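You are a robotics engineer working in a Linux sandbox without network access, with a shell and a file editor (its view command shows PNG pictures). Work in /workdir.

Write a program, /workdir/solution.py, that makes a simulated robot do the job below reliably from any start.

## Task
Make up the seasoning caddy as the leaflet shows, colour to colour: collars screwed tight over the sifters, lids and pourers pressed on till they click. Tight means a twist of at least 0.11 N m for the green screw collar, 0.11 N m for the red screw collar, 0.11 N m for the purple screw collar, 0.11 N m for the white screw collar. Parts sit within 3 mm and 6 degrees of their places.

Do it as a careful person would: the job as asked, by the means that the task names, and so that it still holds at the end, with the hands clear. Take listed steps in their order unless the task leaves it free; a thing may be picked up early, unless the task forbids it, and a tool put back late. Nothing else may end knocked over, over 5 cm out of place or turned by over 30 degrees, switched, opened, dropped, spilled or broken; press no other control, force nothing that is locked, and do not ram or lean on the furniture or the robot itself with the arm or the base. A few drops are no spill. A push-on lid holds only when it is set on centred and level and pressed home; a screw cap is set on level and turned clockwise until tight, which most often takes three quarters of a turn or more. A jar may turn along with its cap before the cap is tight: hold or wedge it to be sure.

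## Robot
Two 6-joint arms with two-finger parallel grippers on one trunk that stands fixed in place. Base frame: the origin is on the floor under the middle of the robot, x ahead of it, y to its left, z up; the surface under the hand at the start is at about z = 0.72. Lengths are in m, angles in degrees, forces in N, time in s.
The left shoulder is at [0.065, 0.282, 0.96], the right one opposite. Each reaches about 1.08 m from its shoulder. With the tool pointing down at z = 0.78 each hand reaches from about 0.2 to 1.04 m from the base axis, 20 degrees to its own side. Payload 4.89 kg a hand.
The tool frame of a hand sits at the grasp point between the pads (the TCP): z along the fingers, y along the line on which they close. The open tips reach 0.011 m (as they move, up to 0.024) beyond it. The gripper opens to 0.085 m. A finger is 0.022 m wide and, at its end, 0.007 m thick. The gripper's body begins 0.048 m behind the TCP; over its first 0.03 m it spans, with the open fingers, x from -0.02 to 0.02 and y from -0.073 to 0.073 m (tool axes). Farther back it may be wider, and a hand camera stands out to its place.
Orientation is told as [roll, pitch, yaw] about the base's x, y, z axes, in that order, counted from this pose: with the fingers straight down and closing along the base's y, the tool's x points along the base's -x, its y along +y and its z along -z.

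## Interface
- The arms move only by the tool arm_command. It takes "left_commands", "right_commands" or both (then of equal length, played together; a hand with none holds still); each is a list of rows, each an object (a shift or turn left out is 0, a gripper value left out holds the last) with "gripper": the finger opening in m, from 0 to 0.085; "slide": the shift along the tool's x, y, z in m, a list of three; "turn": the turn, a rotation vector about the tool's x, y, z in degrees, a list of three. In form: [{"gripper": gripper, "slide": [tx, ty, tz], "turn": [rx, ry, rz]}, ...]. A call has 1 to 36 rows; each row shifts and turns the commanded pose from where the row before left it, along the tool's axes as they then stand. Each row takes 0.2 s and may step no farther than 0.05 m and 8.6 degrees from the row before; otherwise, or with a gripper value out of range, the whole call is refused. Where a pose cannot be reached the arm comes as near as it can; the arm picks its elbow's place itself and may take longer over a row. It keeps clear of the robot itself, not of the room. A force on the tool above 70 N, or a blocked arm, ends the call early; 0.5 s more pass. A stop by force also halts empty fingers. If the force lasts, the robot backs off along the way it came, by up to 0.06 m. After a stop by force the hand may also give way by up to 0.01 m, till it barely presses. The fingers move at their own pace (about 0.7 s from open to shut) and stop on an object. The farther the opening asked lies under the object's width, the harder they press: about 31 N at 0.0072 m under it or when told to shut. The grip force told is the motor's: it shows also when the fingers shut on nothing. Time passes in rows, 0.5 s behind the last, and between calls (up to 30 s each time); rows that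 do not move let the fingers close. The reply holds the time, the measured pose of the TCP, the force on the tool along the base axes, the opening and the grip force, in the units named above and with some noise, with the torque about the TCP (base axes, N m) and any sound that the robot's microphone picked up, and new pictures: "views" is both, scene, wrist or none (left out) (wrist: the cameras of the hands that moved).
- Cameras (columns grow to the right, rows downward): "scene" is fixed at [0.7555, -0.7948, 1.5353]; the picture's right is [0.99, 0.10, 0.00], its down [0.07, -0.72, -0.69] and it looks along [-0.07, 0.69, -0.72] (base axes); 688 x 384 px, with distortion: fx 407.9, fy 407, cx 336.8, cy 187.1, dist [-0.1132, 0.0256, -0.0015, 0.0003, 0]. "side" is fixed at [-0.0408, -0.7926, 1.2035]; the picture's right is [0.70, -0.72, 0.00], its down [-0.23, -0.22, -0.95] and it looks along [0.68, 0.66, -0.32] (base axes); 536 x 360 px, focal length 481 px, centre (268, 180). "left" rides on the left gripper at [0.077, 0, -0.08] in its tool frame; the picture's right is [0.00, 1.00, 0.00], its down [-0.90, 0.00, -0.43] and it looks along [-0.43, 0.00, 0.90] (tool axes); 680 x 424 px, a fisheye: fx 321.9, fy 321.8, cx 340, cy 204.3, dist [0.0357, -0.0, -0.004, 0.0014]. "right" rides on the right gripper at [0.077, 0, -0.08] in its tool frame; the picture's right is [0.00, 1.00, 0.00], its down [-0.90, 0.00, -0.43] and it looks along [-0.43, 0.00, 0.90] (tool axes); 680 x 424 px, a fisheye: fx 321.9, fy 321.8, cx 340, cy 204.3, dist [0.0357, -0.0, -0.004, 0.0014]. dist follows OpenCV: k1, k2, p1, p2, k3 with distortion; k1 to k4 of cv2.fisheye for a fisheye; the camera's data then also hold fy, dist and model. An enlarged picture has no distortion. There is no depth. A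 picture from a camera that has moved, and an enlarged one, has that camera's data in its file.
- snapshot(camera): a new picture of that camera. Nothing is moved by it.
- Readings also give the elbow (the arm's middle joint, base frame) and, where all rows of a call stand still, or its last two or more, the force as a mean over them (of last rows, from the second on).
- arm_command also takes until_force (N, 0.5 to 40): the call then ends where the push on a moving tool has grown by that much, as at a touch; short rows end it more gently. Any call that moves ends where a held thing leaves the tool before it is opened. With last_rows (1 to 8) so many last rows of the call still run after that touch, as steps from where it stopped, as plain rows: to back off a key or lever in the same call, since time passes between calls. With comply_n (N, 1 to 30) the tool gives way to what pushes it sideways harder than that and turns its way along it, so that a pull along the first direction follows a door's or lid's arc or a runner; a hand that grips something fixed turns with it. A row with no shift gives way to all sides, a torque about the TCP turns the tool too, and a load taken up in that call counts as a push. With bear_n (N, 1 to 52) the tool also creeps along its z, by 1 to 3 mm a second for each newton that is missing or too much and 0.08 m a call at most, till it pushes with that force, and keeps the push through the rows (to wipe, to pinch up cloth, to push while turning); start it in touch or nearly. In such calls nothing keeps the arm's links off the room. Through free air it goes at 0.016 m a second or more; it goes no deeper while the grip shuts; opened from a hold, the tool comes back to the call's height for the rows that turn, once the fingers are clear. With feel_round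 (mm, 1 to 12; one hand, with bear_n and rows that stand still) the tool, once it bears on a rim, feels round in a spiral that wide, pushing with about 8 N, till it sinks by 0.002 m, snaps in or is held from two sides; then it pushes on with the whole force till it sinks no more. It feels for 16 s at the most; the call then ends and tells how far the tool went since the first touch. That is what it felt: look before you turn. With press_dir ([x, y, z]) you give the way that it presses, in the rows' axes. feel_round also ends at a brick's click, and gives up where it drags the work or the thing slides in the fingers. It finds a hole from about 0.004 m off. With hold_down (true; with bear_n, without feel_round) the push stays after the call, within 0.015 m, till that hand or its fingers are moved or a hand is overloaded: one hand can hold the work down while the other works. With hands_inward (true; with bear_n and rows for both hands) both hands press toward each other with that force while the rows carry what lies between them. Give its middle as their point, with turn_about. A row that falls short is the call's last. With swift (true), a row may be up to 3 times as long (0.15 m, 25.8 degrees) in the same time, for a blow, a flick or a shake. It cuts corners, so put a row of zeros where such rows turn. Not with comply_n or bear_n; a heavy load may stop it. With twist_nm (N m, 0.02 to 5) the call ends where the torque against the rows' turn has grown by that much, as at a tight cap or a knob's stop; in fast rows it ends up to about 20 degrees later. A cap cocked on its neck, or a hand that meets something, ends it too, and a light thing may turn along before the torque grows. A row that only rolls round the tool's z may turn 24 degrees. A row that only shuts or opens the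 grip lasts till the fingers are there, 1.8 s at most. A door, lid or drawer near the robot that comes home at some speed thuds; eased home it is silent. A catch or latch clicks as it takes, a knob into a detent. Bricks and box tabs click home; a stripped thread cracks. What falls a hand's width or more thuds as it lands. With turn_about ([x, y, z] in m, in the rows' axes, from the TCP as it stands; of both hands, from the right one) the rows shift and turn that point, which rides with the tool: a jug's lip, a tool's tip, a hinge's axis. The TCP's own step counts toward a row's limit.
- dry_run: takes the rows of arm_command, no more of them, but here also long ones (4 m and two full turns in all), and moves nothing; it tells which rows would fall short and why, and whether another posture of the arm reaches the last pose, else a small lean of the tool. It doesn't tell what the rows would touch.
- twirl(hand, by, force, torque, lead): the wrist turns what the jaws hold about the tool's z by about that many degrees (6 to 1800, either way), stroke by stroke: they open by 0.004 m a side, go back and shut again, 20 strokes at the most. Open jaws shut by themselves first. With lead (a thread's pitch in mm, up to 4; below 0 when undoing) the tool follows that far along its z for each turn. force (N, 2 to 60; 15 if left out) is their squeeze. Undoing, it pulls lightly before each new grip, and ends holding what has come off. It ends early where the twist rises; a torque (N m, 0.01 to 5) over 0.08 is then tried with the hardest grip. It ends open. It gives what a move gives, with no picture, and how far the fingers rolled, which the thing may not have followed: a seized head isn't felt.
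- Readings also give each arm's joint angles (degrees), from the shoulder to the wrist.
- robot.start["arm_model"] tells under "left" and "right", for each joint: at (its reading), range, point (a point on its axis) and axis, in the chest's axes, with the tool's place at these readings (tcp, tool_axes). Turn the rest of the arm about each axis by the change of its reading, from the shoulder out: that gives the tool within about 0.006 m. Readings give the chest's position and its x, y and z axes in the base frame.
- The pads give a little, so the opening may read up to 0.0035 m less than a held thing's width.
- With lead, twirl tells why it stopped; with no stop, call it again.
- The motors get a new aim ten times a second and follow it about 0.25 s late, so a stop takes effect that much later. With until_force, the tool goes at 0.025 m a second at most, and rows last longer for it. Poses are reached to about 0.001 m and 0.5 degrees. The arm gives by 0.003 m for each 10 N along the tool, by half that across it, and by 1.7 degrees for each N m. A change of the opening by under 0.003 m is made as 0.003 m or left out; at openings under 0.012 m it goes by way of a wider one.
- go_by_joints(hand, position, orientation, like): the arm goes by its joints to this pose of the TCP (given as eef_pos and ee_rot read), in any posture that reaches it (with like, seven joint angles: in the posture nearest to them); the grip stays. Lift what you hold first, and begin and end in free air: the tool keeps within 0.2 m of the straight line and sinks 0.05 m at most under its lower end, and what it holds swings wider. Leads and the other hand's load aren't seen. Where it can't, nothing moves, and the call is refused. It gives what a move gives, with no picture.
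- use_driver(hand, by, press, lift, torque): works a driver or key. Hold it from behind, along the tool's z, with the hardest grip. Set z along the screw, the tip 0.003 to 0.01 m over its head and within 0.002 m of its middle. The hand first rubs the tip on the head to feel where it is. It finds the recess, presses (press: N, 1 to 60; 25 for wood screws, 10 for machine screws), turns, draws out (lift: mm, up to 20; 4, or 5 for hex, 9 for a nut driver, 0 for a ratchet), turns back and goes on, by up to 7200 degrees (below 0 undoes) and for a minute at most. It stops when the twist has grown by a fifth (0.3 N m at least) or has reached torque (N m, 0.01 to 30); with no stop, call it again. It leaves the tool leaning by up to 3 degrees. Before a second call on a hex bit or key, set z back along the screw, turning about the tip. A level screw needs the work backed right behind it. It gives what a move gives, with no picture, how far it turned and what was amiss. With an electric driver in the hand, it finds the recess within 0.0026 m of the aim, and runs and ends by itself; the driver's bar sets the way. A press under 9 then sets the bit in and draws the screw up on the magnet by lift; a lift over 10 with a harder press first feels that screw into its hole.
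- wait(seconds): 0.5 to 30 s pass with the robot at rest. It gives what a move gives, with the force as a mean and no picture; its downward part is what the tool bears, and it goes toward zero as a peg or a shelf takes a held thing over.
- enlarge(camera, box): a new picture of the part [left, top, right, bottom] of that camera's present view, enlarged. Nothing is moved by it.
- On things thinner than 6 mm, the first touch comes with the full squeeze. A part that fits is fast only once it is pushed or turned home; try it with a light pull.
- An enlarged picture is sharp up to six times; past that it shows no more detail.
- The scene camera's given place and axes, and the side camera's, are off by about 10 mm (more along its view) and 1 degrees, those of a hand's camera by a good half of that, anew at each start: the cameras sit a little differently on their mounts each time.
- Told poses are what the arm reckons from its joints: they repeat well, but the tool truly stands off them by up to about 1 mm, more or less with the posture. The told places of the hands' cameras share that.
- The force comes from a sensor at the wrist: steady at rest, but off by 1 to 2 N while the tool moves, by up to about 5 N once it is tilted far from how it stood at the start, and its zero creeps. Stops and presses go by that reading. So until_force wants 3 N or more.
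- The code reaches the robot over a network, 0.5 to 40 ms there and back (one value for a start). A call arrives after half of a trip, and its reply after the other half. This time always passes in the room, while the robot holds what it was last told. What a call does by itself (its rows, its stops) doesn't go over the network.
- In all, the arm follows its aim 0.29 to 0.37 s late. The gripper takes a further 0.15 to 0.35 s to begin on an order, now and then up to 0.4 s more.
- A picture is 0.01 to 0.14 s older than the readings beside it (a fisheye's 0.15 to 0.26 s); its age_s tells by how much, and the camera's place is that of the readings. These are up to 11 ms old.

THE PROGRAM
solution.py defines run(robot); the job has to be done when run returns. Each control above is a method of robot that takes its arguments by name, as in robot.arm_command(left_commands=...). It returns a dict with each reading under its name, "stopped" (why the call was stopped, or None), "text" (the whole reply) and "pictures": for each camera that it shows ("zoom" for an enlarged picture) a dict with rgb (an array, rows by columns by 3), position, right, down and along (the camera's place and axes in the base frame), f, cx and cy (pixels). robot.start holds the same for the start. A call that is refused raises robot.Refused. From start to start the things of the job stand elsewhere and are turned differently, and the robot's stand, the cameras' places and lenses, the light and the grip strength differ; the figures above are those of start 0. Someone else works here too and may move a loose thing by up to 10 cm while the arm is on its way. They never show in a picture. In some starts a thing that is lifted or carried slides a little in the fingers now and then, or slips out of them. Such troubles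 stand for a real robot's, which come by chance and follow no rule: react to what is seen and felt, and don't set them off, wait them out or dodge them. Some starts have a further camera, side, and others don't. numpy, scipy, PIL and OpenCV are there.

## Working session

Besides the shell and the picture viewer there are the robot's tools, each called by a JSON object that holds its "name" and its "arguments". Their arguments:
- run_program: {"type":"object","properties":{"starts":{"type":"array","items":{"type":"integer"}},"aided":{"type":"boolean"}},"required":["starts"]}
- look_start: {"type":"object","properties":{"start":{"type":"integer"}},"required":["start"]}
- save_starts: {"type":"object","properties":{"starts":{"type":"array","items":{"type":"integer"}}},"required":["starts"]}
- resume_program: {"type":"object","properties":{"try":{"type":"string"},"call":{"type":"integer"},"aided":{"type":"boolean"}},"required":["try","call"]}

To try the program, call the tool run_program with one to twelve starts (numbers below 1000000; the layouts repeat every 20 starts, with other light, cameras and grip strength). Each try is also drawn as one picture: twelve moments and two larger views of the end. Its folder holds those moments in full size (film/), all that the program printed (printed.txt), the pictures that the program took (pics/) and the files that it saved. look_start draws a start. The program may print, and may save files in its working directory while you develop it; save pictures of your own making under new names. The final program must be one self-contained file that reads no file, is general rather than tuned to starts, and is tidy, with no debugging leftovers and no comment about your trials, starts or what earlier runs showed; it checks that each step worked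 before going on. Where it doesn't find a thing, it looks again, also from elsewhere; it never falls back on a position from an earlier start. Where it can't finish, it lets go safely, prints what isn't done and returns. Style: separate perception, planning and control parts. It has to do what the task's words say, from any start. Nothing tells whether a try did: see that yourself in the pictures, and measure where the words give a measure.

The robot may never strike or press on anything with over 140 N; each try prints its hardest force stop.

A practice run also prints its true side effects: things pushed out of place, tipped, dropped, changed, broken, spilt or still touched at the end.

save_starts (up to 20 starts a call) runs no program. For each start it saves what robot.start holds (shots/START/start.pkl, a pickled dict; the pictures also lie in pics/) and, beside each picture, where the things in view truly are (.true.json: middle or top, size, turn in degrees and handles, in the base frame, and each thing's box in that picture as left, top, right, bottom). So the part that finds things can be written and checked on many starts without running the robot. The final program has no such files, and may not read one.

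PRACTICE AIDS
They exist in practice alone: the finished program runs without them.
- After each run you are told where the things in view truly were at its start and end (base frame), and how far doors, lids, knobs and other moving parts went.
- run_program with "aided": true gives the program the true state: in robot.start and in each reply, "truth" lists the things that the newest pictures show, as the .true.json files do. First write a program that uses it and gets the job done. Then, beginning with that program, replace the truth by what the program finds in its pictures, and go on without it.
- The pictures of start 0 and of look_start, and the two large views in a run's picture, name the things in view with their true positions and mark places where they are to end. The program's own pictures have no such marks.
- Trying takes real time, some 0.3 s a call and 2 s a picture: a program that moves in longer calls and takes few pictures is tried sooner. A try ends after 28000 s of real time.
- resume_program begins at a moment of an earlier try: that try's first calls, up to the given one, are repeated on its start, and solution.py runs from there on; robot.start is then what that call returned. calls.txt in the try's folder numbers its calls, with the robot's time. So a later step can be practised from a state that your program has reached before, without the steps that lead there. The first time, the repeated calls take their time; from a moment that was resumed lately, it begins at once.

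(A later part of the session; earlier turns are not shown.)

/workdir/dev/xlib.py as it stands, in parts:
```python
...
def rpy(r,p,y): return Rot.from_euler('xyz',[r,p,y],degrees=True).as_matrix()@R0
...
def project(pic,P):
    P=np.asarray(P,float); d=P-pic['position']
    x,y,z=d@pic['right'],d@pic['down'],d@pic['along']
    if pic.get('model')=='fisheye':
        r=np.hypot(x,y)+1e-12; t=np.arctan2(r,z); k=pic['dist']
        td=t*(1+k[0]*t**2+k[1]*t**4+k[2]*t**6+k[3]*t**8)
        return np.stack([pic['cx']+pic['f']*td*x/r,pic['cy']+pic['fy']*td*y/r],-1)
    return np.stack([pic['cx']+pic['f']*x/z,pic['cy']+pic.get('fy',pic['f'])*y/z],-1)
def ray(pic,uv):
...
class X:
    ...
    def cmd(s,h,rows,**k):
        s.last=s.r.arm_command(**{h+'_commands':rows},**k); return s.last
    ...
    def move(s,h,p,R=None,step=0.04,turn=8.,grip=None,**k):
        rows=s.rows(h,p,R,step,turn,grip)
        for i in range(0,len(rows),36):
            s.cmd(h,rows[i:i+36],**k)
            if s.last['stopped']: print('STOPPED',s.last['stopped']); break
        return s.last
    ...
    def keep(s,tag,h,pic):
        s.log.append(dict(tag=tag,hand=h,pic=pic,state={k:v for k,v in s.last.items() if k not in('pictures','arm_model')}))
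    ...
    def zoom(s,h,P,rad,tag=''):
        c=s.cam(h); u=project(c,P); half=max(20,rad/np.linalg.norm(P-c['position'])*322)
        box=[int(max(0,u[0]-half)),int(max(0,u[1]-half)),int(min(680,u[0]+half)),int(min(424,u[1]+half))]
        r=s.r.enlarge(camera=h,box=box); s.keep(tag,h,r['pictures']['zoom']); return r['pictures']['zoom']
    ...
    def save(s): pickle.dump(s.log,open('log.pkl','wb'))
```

View /workdir/v/a.png

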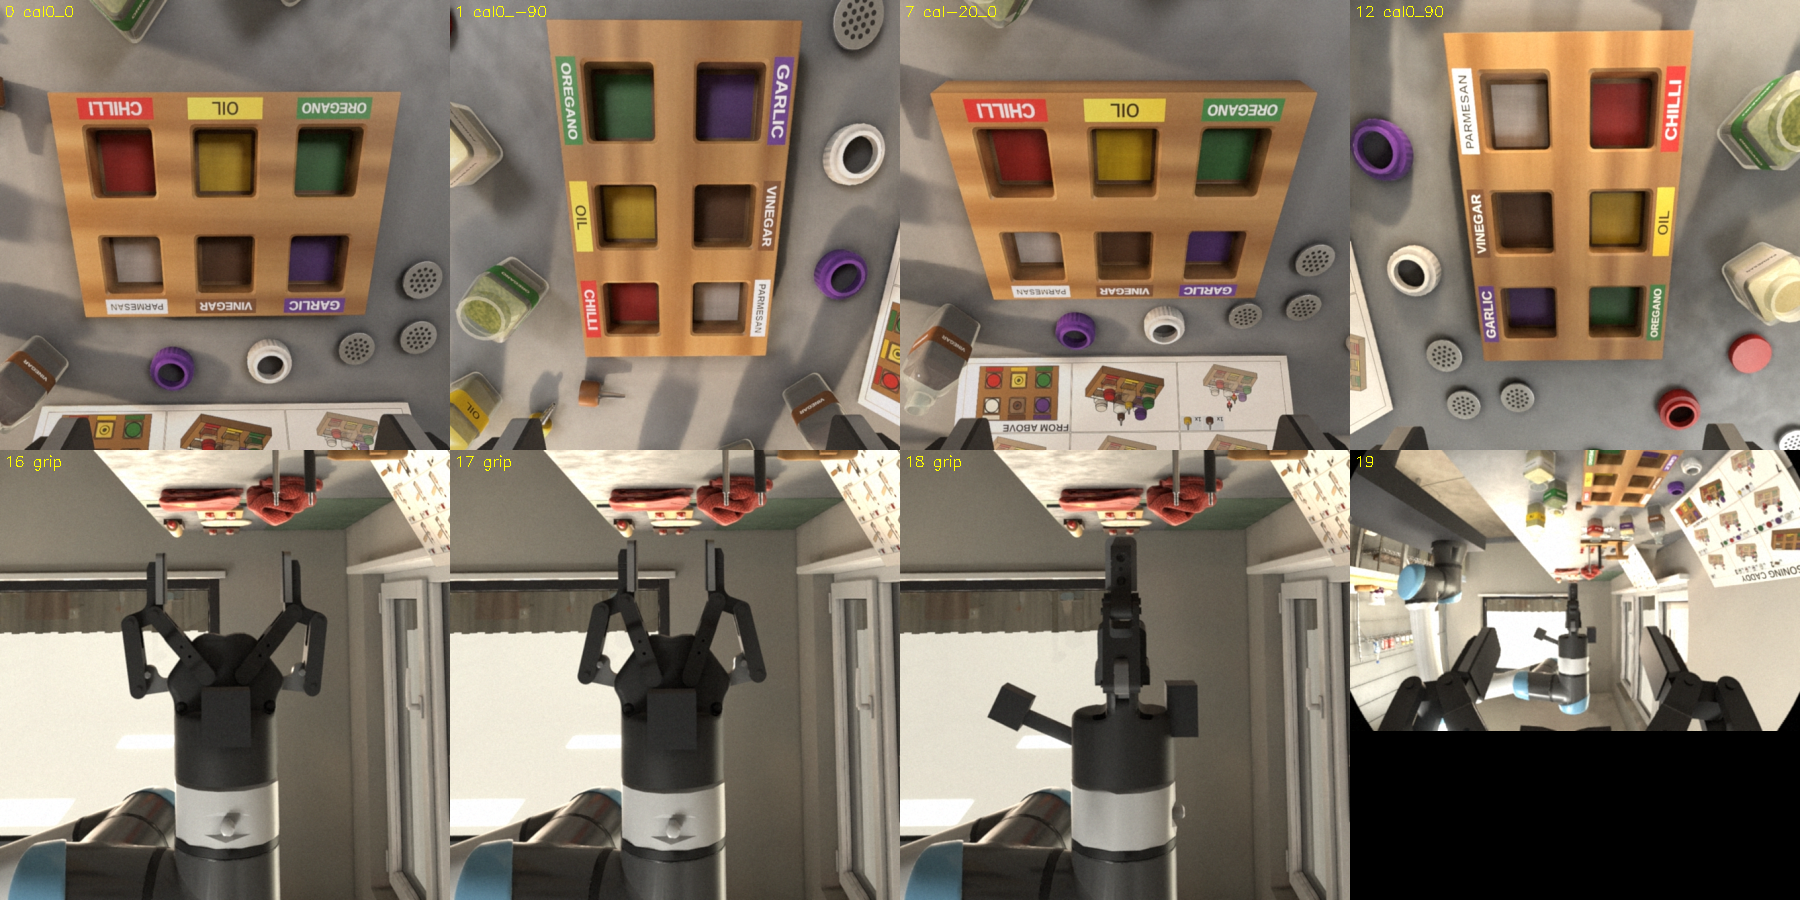

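```bash
cd /workdir; cat > dev/cal.py <<'E'
import sys;sys.path.insert(0,'dev')
from xlib import *
from scipy.optimize import least_squares
def tool(e):
    h=e['hand'];return np.array(e['state'][h+'_eef_pos']),rpy(*e['state'][h+'_ee_rot'])
def corrected(e,c):
    p,R=tool(e); pic=dict(e['pic']); D=R@Rot.from_rotvec(c[3:6]).as_matrix()@R.T
    pic['position']=pic['position']+R@c[:3]
    for k in('right','down','along'): pic[k]=D@pic[k]
    return pic
def matches(E):
    sift=cv2.SIFT_create(1500,contrastThreshold=0.02,enable_precise_upscale=True)
    F=[]
    for e in E:
        k,d=sift.detectAndCompute(cv2.cvtColor(e['pic']['rgb'],cv2.COLOR_RGB2GRAY),None); F.append((np.array([a.pt for a in k]),d))
    M=[]
    for i in range(len(E)):
        for j in range(i):
            m=cv2.BFMatcher().knnMatch(F[i][1],F[j][1],k=2); m=[a for a,b in m if a.distance<0.7*b.distance]
            if m: M.append((i,j,F[i][0][[a.queryIdx for a in m]],F[j][0][[a.trainIdx for a in m]]))
    return M
def tri(a,b,ua,ub):
    da,db=ray(a,ua),ray(b,ub); n=np.cross(da,db); nn=np.linalg.norm(n,axis=1); w=b['position']-a['position']
    s=np.einsum('ij,ij->i',np.cross(w,db),n)/nn**2
    return n@w/nn, a['position']+da*s[:,None]
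if __name__=='__main__':
  L=pickle.load(open('runs/004_start1/log.pkl','rb'))
  for E in (L[:8],L[8:16],L[:6],L[8:14]):
    M=matches(E); M=[m for m in M if np.linalg.norm(E[m[0]]['pic']['position']-E[m[1]]['pic']['position'])>0.02]
    def res(c):
        P=[corrected(e,c) for e in E]
        return np.concatenate([tri(P[i],P[j],a,b)[0] for i,j,a,b in M]+[c[:3]*0.05,c[3:]*0.03])*1000
    c=np.zeros(6)
    for fs in(3,1,0.3): c=least_squares(res,c,loss='cauchy',f_scale=fs,x_scale=0.01).x
    r=res(c);print(len(r),np.median(abs(r)),c[:3]*1000,np.degrees(c[3:]))
    P=[corrected(e,c) for e in E]
    Z=np.concatenate([tri(P[i],P[j],a,b)[1][abs(tri(P[i],P[j],a,b)[0])<0.0005] for i,j,a,b in M])
    m=(abs(Z[:,0]-0.665)<0.089)&(abs(Z[:,1]+0.1)<0.13)&(abs(Z[:,2]-0.758)<0.01);print(m.sum(),np.percentile(Z[m,2],[25,50,75]))
    print([ (i,j,round(np.median(tri(P[i],P[j],a,b)[0])*1000,2)) for i,j,a,b in M])
E
python3 dev/cal.py; python3 -c "
import pickle
L=pickle.load(open('runs/004_start1/log.pkl','rb'));p=L[0]['pic'];print({k:v for k,v in p.items() if k!='rgb'})"
```

```text
5960 0.7272984666518671 [-4.44416412e+01  2.90048086e-01  3.32958114e+02] [ -2.09852243  -2.16578602 -12.12970869]
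1189 [0.75995439 0.76258149 0.7647264 ]
[(1, 0, np.float64(-2.27)), (2, 0, np.float64(-0.0)), (2, 1, np.float64(-0.38)), (3, 1, np.float64(-0.76)), (3, 2, np.float64(1.24)), (4, 0, np.float64(0.61)), (4, 1, np.float64(-2.69)), (4, 2, np.float64(-1.07)), (4, 3, np.float64(0.23)), (5, 0, np.float64(0.09)), (5, 1, np.float64(-0.94)), (5, 2, np.float64(0.81)), (5, 3, np.float64(0.52)), (5, 4, np.float64(-1.87)), (6, 0, np.float64(2.04)), (6, 1, np.float64(-0.09)), (6, 2, np.float64(0.96)), (6, 3, np.float64(2.35)), (6, 4, np.float64(0.29)), (6, 5, np.float64(-0.08)), (7, 0, np.float64(-0.36)), (7, 1, np.float64(-0.58)), (7, 2, np.float64(0.13)), (7, 3, np.float64(-0.7)), (7, 4, np.float64(0.25)), (7, 5, np.float64(-0.14)), (7, 6, np.float64(1.81))]
5577 0.7472033404486594 [-44.04742352  -0.2301145   -1.53778414] [-0.78396004  7.68812004 -1.3508326 ]
207 [0.74990983 0.75750312 0.76536275]
[(1, 0, np.float64(0.46)), (2, 0, np.float64(0.28)), (2, 1, np.float64(0.03)), (3, 1, np.float64(-0.8)), (3, 2, np.float64(-0.39)), (4, 0, np.float64(-0.49)), (4, 1, np.float64(0.13)), (4, 2, np.float64(0.05)), (4, 3, np.float64(0.41)), (5, 0, np.float64(-0.05)), (5, 1, np.float64(-0.14)), (5, 2, np.float64(0.05)), (5, 3, np.float64(-0.41)), (5, 4, np.float64(0.03)), (6, 0, np.float64(-0.42)), (6, 1, np.float64(-0.64)), (6, 2, np.float64(0.53)), (6, 3, np.float64(-0.2)), (6, 4, np.float64(-0.42)), (7, 0, np.float64(0.25)), (7, 1, np.float64(-2.69)), (7, 2, np.float64(-1.69)), (7, 3, np.float64(0.1)), (7, 4, np.float64(0.29)), (7, 5, np.float64(-1.39)), (7, 6, np.float64(0.06))]
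3179 0.400419396771059 [-4.44014633e+01 -8.89498933e-02  9.73492018e+01] [  4.70644875   5.55043948 -57.0124966 ]
{'position': array([ 0.6212, -0.1011,  1.0955]), 'right': array([0.e+00, 1.e+00, 9.e-04]), 'down': array([ 9.020e-01, -3.000e-04,  4.316e-01]), 'along': array([ 4.316e-01,  8.000e-04, -9.020e-01]), 'f': 584.0, 'cx': 341.1, 'cy': 519.6, 'age_s': 0.194}Traceback (most recent call last):
  File "/workdir/dev/cal.py", line 38, in <module>
    m=(abs(Z[:,0]-0.665)<0.089)&(abs(Z[:,1]+0.1)<0.13)&(abs(Z[:,2]-0.758)<0.01);print(m.sum(),np.percentile(Z[m,2],[25,50,75]))
                                                                                              ~~~~~~~~~~~~~^^^^^^^^^^^^^^^^^^^
    return _quantile_unchecked(
        a, q, axis, out, overwrite_input, method, keepdims, weights)
    return _ureduce(a,
                    func=_quantile_ureduce_func,
    ...<5 lines>...
                    overwrite_input=overwrite_input,
                    method=method)
    r = func(a, **kwargs)
    result = _quantile(arr,
                       quantiles=q,
    ...<2 lines>...
                       out=out,
                       weights=wgt)
    slices_having_nans = np.isnan(arr[-1, ...])
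                                  ~~~^^^^^^^^^
IndexError: index -1 is out of bounds for axis 0 with size 0
```

```bash
cd /workdir; python3 - <<'E'
import re
s=open('dev/cal.py').read()
s=s[:s.index("if __name__")]
s+='''
def epi(a,b,ua,ub):
    da,db=ray(a,ua),ray(b,ub); da/=np.linalg.norm(da,axis=1)[:,None]; db/=np.linalg.norm(db,axis=1)[:,None]
    w=b['position']-a['position']; w/=np.linalg.norm(w)
    na,nb=np.cross(w,da),np.cross(w,db)
    return np.einsum('ij,ij->i',na,db)/np.sqrt((na**2).sum(1)+(nb**2).sum(1))
def calib(E,plane=None):
    M=matches(E); M=[m for m in M if np.linalg.norm(E[m[0]]['pic']['position']-E[m[1]]['pic']['position'])>0.02]
    P=[e['pic'] for e in E]
    M=[(i,j,a[k],b[k]) for i,j,a,b in M for k in [(abs(epi(P[i],P[j],a,b))<0.04)&(abs(tri(P[i],P[j],a,b)[1][:,2]-0.8)<0.15)]]
    def res(c):
        P=[corrected(e,c) for e in E]
        return np.concatenate([epi(P[i],P[j],a,b) for i,j,a,b in M])*1000
    c=np.zeros(6)
    for fs in(10,3,1,0.5):
        w=1/np.sqrt(1+(res(c)/fs)**2)
        for _ in range(3):
            c=least_squares(lambda c:np.r_[res(c)*w,c[:3]/0.005,c[3:]/0.01],c,x_scale=0.01).x
            w=1/np.sqrt(1+(res(c)/fs)**2)
    r=res(c);print(len(r),np.median(abs(r)),c[:3]*1000,np.degrees(c[3:]))
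    return c,M
if __name__=='__main__':
  L=pickle.load(open('runs/004_start1/log.pkl','rb'))
  for E in (L[:8],L[8:16],L[:6],L[8:14]):
    c,M=calib(E)
    P=[corrected(e,c) for e in E]
    Z=np.concatenate([tri(P[i],P[j],a,b)[1][abs(tri(P[i],P[j],a,b)[0])<0.0005] for i,j,a,b in M])
    m=(abs(Z[:,0]-0.665)<0.089)&(abs(Z[:,1]+0.1)<0.13)&(abs(Z[:,2]-0.758)<0.02);print(m.sum(),np.percentile(Z[m,2],[25,50,75]))
    print([ (i,j,float(round(np.median(tri(P[i],P[j],a,b)[0])*1000,2))) for i,j,a,b in M])
'''
open('dev/cal.py','w').write(s)
E
python3 dev/cal.py
```

```text
4470 0.43240795587590064 [-0.2536608  -3.87788835 -9.51104497] [-0.74619703 -0.09206762 -0.19905416]
2866 [0.7584378  0.75921853 0.75998448]
[(1, 0, 0.42), (2, 0, 0.26), (2, 1, -0.29), (3, 1, 0.08), (3, 2, 0.07), (4, 0, -0.16), (4, 1, -0.27), (4, 2, -0.06), (4, 3, -0.09), (5, 0, 0.14), (5, 1, -0.26), (5, 2, -0.0), (5, 3, 0.06), (5, 4, 0.02), (6, 0, 0.09), (6, 1, -0.27), (6, 2, 0.07), (6, 3, -0.04), (6, 4, -0.12), (6, 5, -0.13), (7, 0, -0.13), (7, 1, 0.21), (7, 2, 0.01), (7, 3, -0.01), (7, 4, -0.1), (7, 5, -0.03), (7, 6, -0.04)]
4103 0.37221654236883955 [ 3.26279904  3.5935856  -4.79031488] [-0.14663092  0.09419516  0.25284912]
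2557 [0.75886869 0.75946116 0.76020595]
[(1, 0, -0.04), (2, 0, -0.15), (2, 1, 0.03), (3, 1, 0.05), (3, 2, -0.03), (4, 0, -0.12), (4, 1, 0.01), (4, 2, 0.07), (4, 3, -0.03), (5, 0, -0.01), (5, 1, 0.02), (5, 2, -0.18), (5, 3, 0.15), (5, 4, 0.35), (6, 0, -0.11), (6, 1, 0.1), (6, 2, 0.01), (6, 3, -0.01), (6, 4, 0.05), (7, 0, 0.05), (7, 1, -0.16), (7, 2, -0.07), (7, 3, -0.08), (7, 4, -0.12), (7, 5, -0.06), (7, 6, -0.07)]
2409 0.4570509736620448 [ -0.59119579  -5.22746917 -10.59154366] [-0.74364318 -0.10329159 -2.00751247]
1486 [0.76209339 0.7631464  0.76419177]
[(1, 0, 0.38), (2, 0, 0.27), (2, 1, -0.22), (3, 1, 0.05), (3, 2, 0.1), (4, 0, -0.1), (4, 1, -0.2), (4, 2, -0.04), (4, 3, -0.0), (5, 0, 0.14), (5, 1, -0.2), (5, 2, 0.01), (5, 3, 0.09), (5, 4, 0.0)]
2382 0.4583649360938525 [1.26019277 3.06271852 2.00300608] [-0.12742283  0.08928671 -0.3621552 ]
1462 [0.76700544 0.76782746 0.76862671]
[(1, 0, -0.1), (2, 0, -0.21), (2, 1, 0.03), (3, 1, 0.05), (3, 2, -0.01), (4, 0, -0.14), (4, 1, -0.02), (4, 2, 0.05), (4, 3, 0.0), (5, 0, -0.1), (5, 1, 0.03), (5, 2, -0.13), (5, 3, 0.16), (5, 4, 0.27)]
```

```bash
cd /workdir; cat >> dev/xlib.py <<'E'
def ortho(pic,centre,z,half,res,yaw=0):
    n=int(2*half/res); g=(np.arange(n)-(n-1)/2)*res; A,B=np.meshgrid(g,-g)
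    c,s=np.cos(np.radians(yaw)),np.sin(np.radians(yaw))
    P=np.stack([centre[0]+c*A-s*B,centre[1]+s*A+c*B,A*0+z],-1)
    u=project(pic,P).astype(np.float32)
    return cv2.remap(pic['rgb'],u[...,0],u[...,1],cv2.INTER_CUBIC)
E
cat > dev/m1.py <<'E'
from cal import *
L=pickle.load(open('runs/004_start1/log.pkl','rb'))
c=np.r_[np.array([-0.2536608,-3.87788835,-9.51104497])/1000,np.radians([-0.74619703,-0.09206762,-0.19905416])]
O=np.array([ortho(corrected(e,c),(0.665,-0.1),0.7592,0.14,0.0002,-90) for e in L[:8]])
im=np.median(O,0).astype(np.uint8)
for a in range(-140,141,10):
    u=int(699.5+a*5); cv2.line(im,(u,690),(u,710),(0,0,255),1); cv2.line(im,(690,u),(710,u),(0,0,255),1)
cv2.imwrite('v/a.png',im[200:1200,:,::-1])
g=np.median(O,0).astype(np.float32); g=cv2.GaussianBlur(g,(0,0),1.5)
from scipy.signal import find_peaks
def prof(v,sign):
    d=np.linalg.norm(np.gradient(v,axis=0),axis=1); p,_=find_peaks(d,prominence=1.5)
    print([(round(sign*(i-699.5)/5,1),int(d[i])) for i in p.tolist()])
for y in (40,-40,72,-72): print('y',y); prof(g[700-y*5-(50 if abs(y)<50 else 4):700-y*5+(50 if abs(y)<50 else 4)].mean(0),1)
for x in (-86,0,86): print('x',x); prof(g[:,700+x*5-80:700+x*5+80].mean(1),-1)
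E
python3 dev/m1.py
```

```text
y 40
[(-133.9, 7), (-109.1, 14), (-91.1, 2), (-57.5, 13), (-55.9, 7), (-28.3, 2), (-25.7, 17), (-23.5, 11), (21.3, 1), (25.9, 13), (28.1, 11), (55.7, 6), (57.7, 25), (98.5, 13), (109.3, 8), (111.9, 14), (133.9, 12)]
y -40
[(-133.3, 10), (-108.7, 17), (-103.1, 2), (-92.1, 2), (-56.9, 11), (-55.3, 8), (-27.7, 3), (-25.3, 16), (-23.1, 12), (-20.1, 5), (-13.1, 2), (21.7, 6), (26.3, 7), (28.5, 10), (56.3, 7), (58.3, 33), (99.1, 2), (104.5, 2), (109.9, 10), (112.5, 12), (134.5, 7)]
y 72
[(-134.1, 10), (57.3, 2), (133.9, 6)]
y -72
[(-132.9, 8), (-111.9, 4), (-54.7, 5), (-27.9, 14), (29.5, 16), (56.1, 7), (113.3, 9), (134.7, 13)]
x -86
[(99.9, 2), (92.3, 17), (88.9, 10), (86.1, 15), (84.1, 3), (82.1, 5), (78.9, 3), (77.3, 20), (74.5, 9), (71.3, 2), (68.9, 14), (66.1, 2), (61.1, 2), (27.1, 1), (17.3, 15), (15.1, 10), (-14.5, 18), (-52.3, 2), (-61.7, 2), (-66.3, 11), (-68.7, 13), (-71.9, 8), (-75.9, 19), (-77.3, 6), (-78.7, 7), (-80.1, 4), (-82.5, 18), (-86.1, 10), (-89.7, 7)]
x 0
[(101.5, 5), (92.7, 23), (89.3, 13), (86.1, 20), (84.5, 6), (82.9, 7), (81.3, 4), (80.1, 3), (78.5, 22), (75.1, 6), (69.5, 13), (27.7, 1), (17.7, 15), (15.7, 9), (-13.9, 12), (-16.3, 5), (-51.7, 3), (-65.7, 10), (-68.1, 10), (-71.1, 17), (-74.5, 7), (-81.5, 6), (-82.7, 12), (-85.7, 16), (-88.9, 6)]
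x 86
[(93.1, 14), (90.1, 19), (85.9, 18), (84.7, 6), (83.3, 7), (82.1, 4), (80.9, 2), (79.9, 15), (75.5, 27), (69.9, 10), (62.1, 11), (28.3, 4), (18.5, 16), (16.3, 10), (-13.3, 23), (-50.1, 2), (-60.5, 2), (-64.9, 13), (-67.5, 8), (-70.7, 8), (-73.5, 14), (-77.1, 1), (-78.7, 2), (-80.5, 9), (-82.5, 23), (-84.9, 8), (-88.3, 7), (-125.3, 2), (-136.5, 1)]
```

View /workdir/v/a.png

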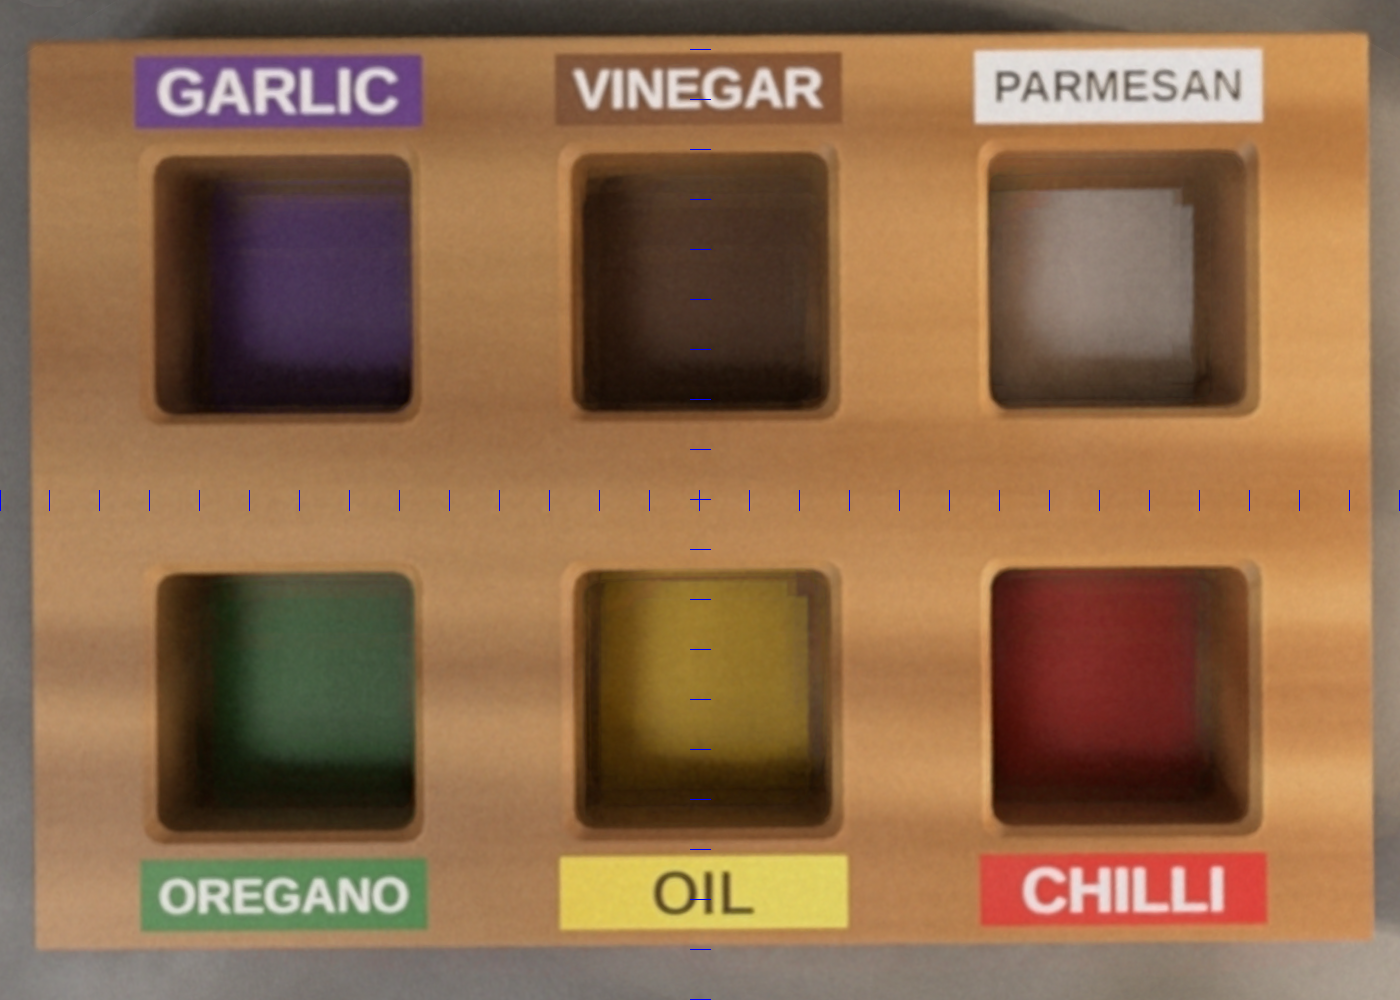

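```bash
cd /workdir; cat > dev/e3.py <<'E'
def run(robot):
    x=X(robot)
    T=robot.start['truth']; C=np.array([t for t in T if 'caddy' in t['name']][0]['centre'])+[0,0,0.019]
    def shot(h,tag):
        r=robot.enlarge(camera=h,box=[155,0,525,230]); x.keep(tag,h,r['pictures']['zoom'])
    x.move('right',[0.44,-0.5,1.08],rpy(0,0,0))
    for p in [(0.76,0.28),(0.76,0.09),(0.44,0.09),(0.44,0.28)]:
        x.move('left',[*p,1.08],rpy(0,0,0)); x.cmd('left',[{}]); shot('left','survey')
    x.move('left',[0.35,0.55,1.08],rpy(0,0,0))
    for p in [(0.44,-0.5),(0.76,-0.5),(0.76,-0.3),(0.76,-0.1),(0.44,-0.1),(0.44,-0.3)]:
        x.move('right',[*p,1.08],rpy(0,0,0)); x.cmd('right',[{}]); shot('right','survey')
    for yaw in (-90,0,90):
        R=rpy(0,0,yaw); x.move('right',[C[0],C[1],1.0],R); x.cmd('right',[{}])
        x.zoom('right',C,0.16,'caddy')
    x.log[0]['truth']=T
    x.save()
E
cat dev/xlib.py dev/e3.py > solution.py
```

```text
(no output)
```

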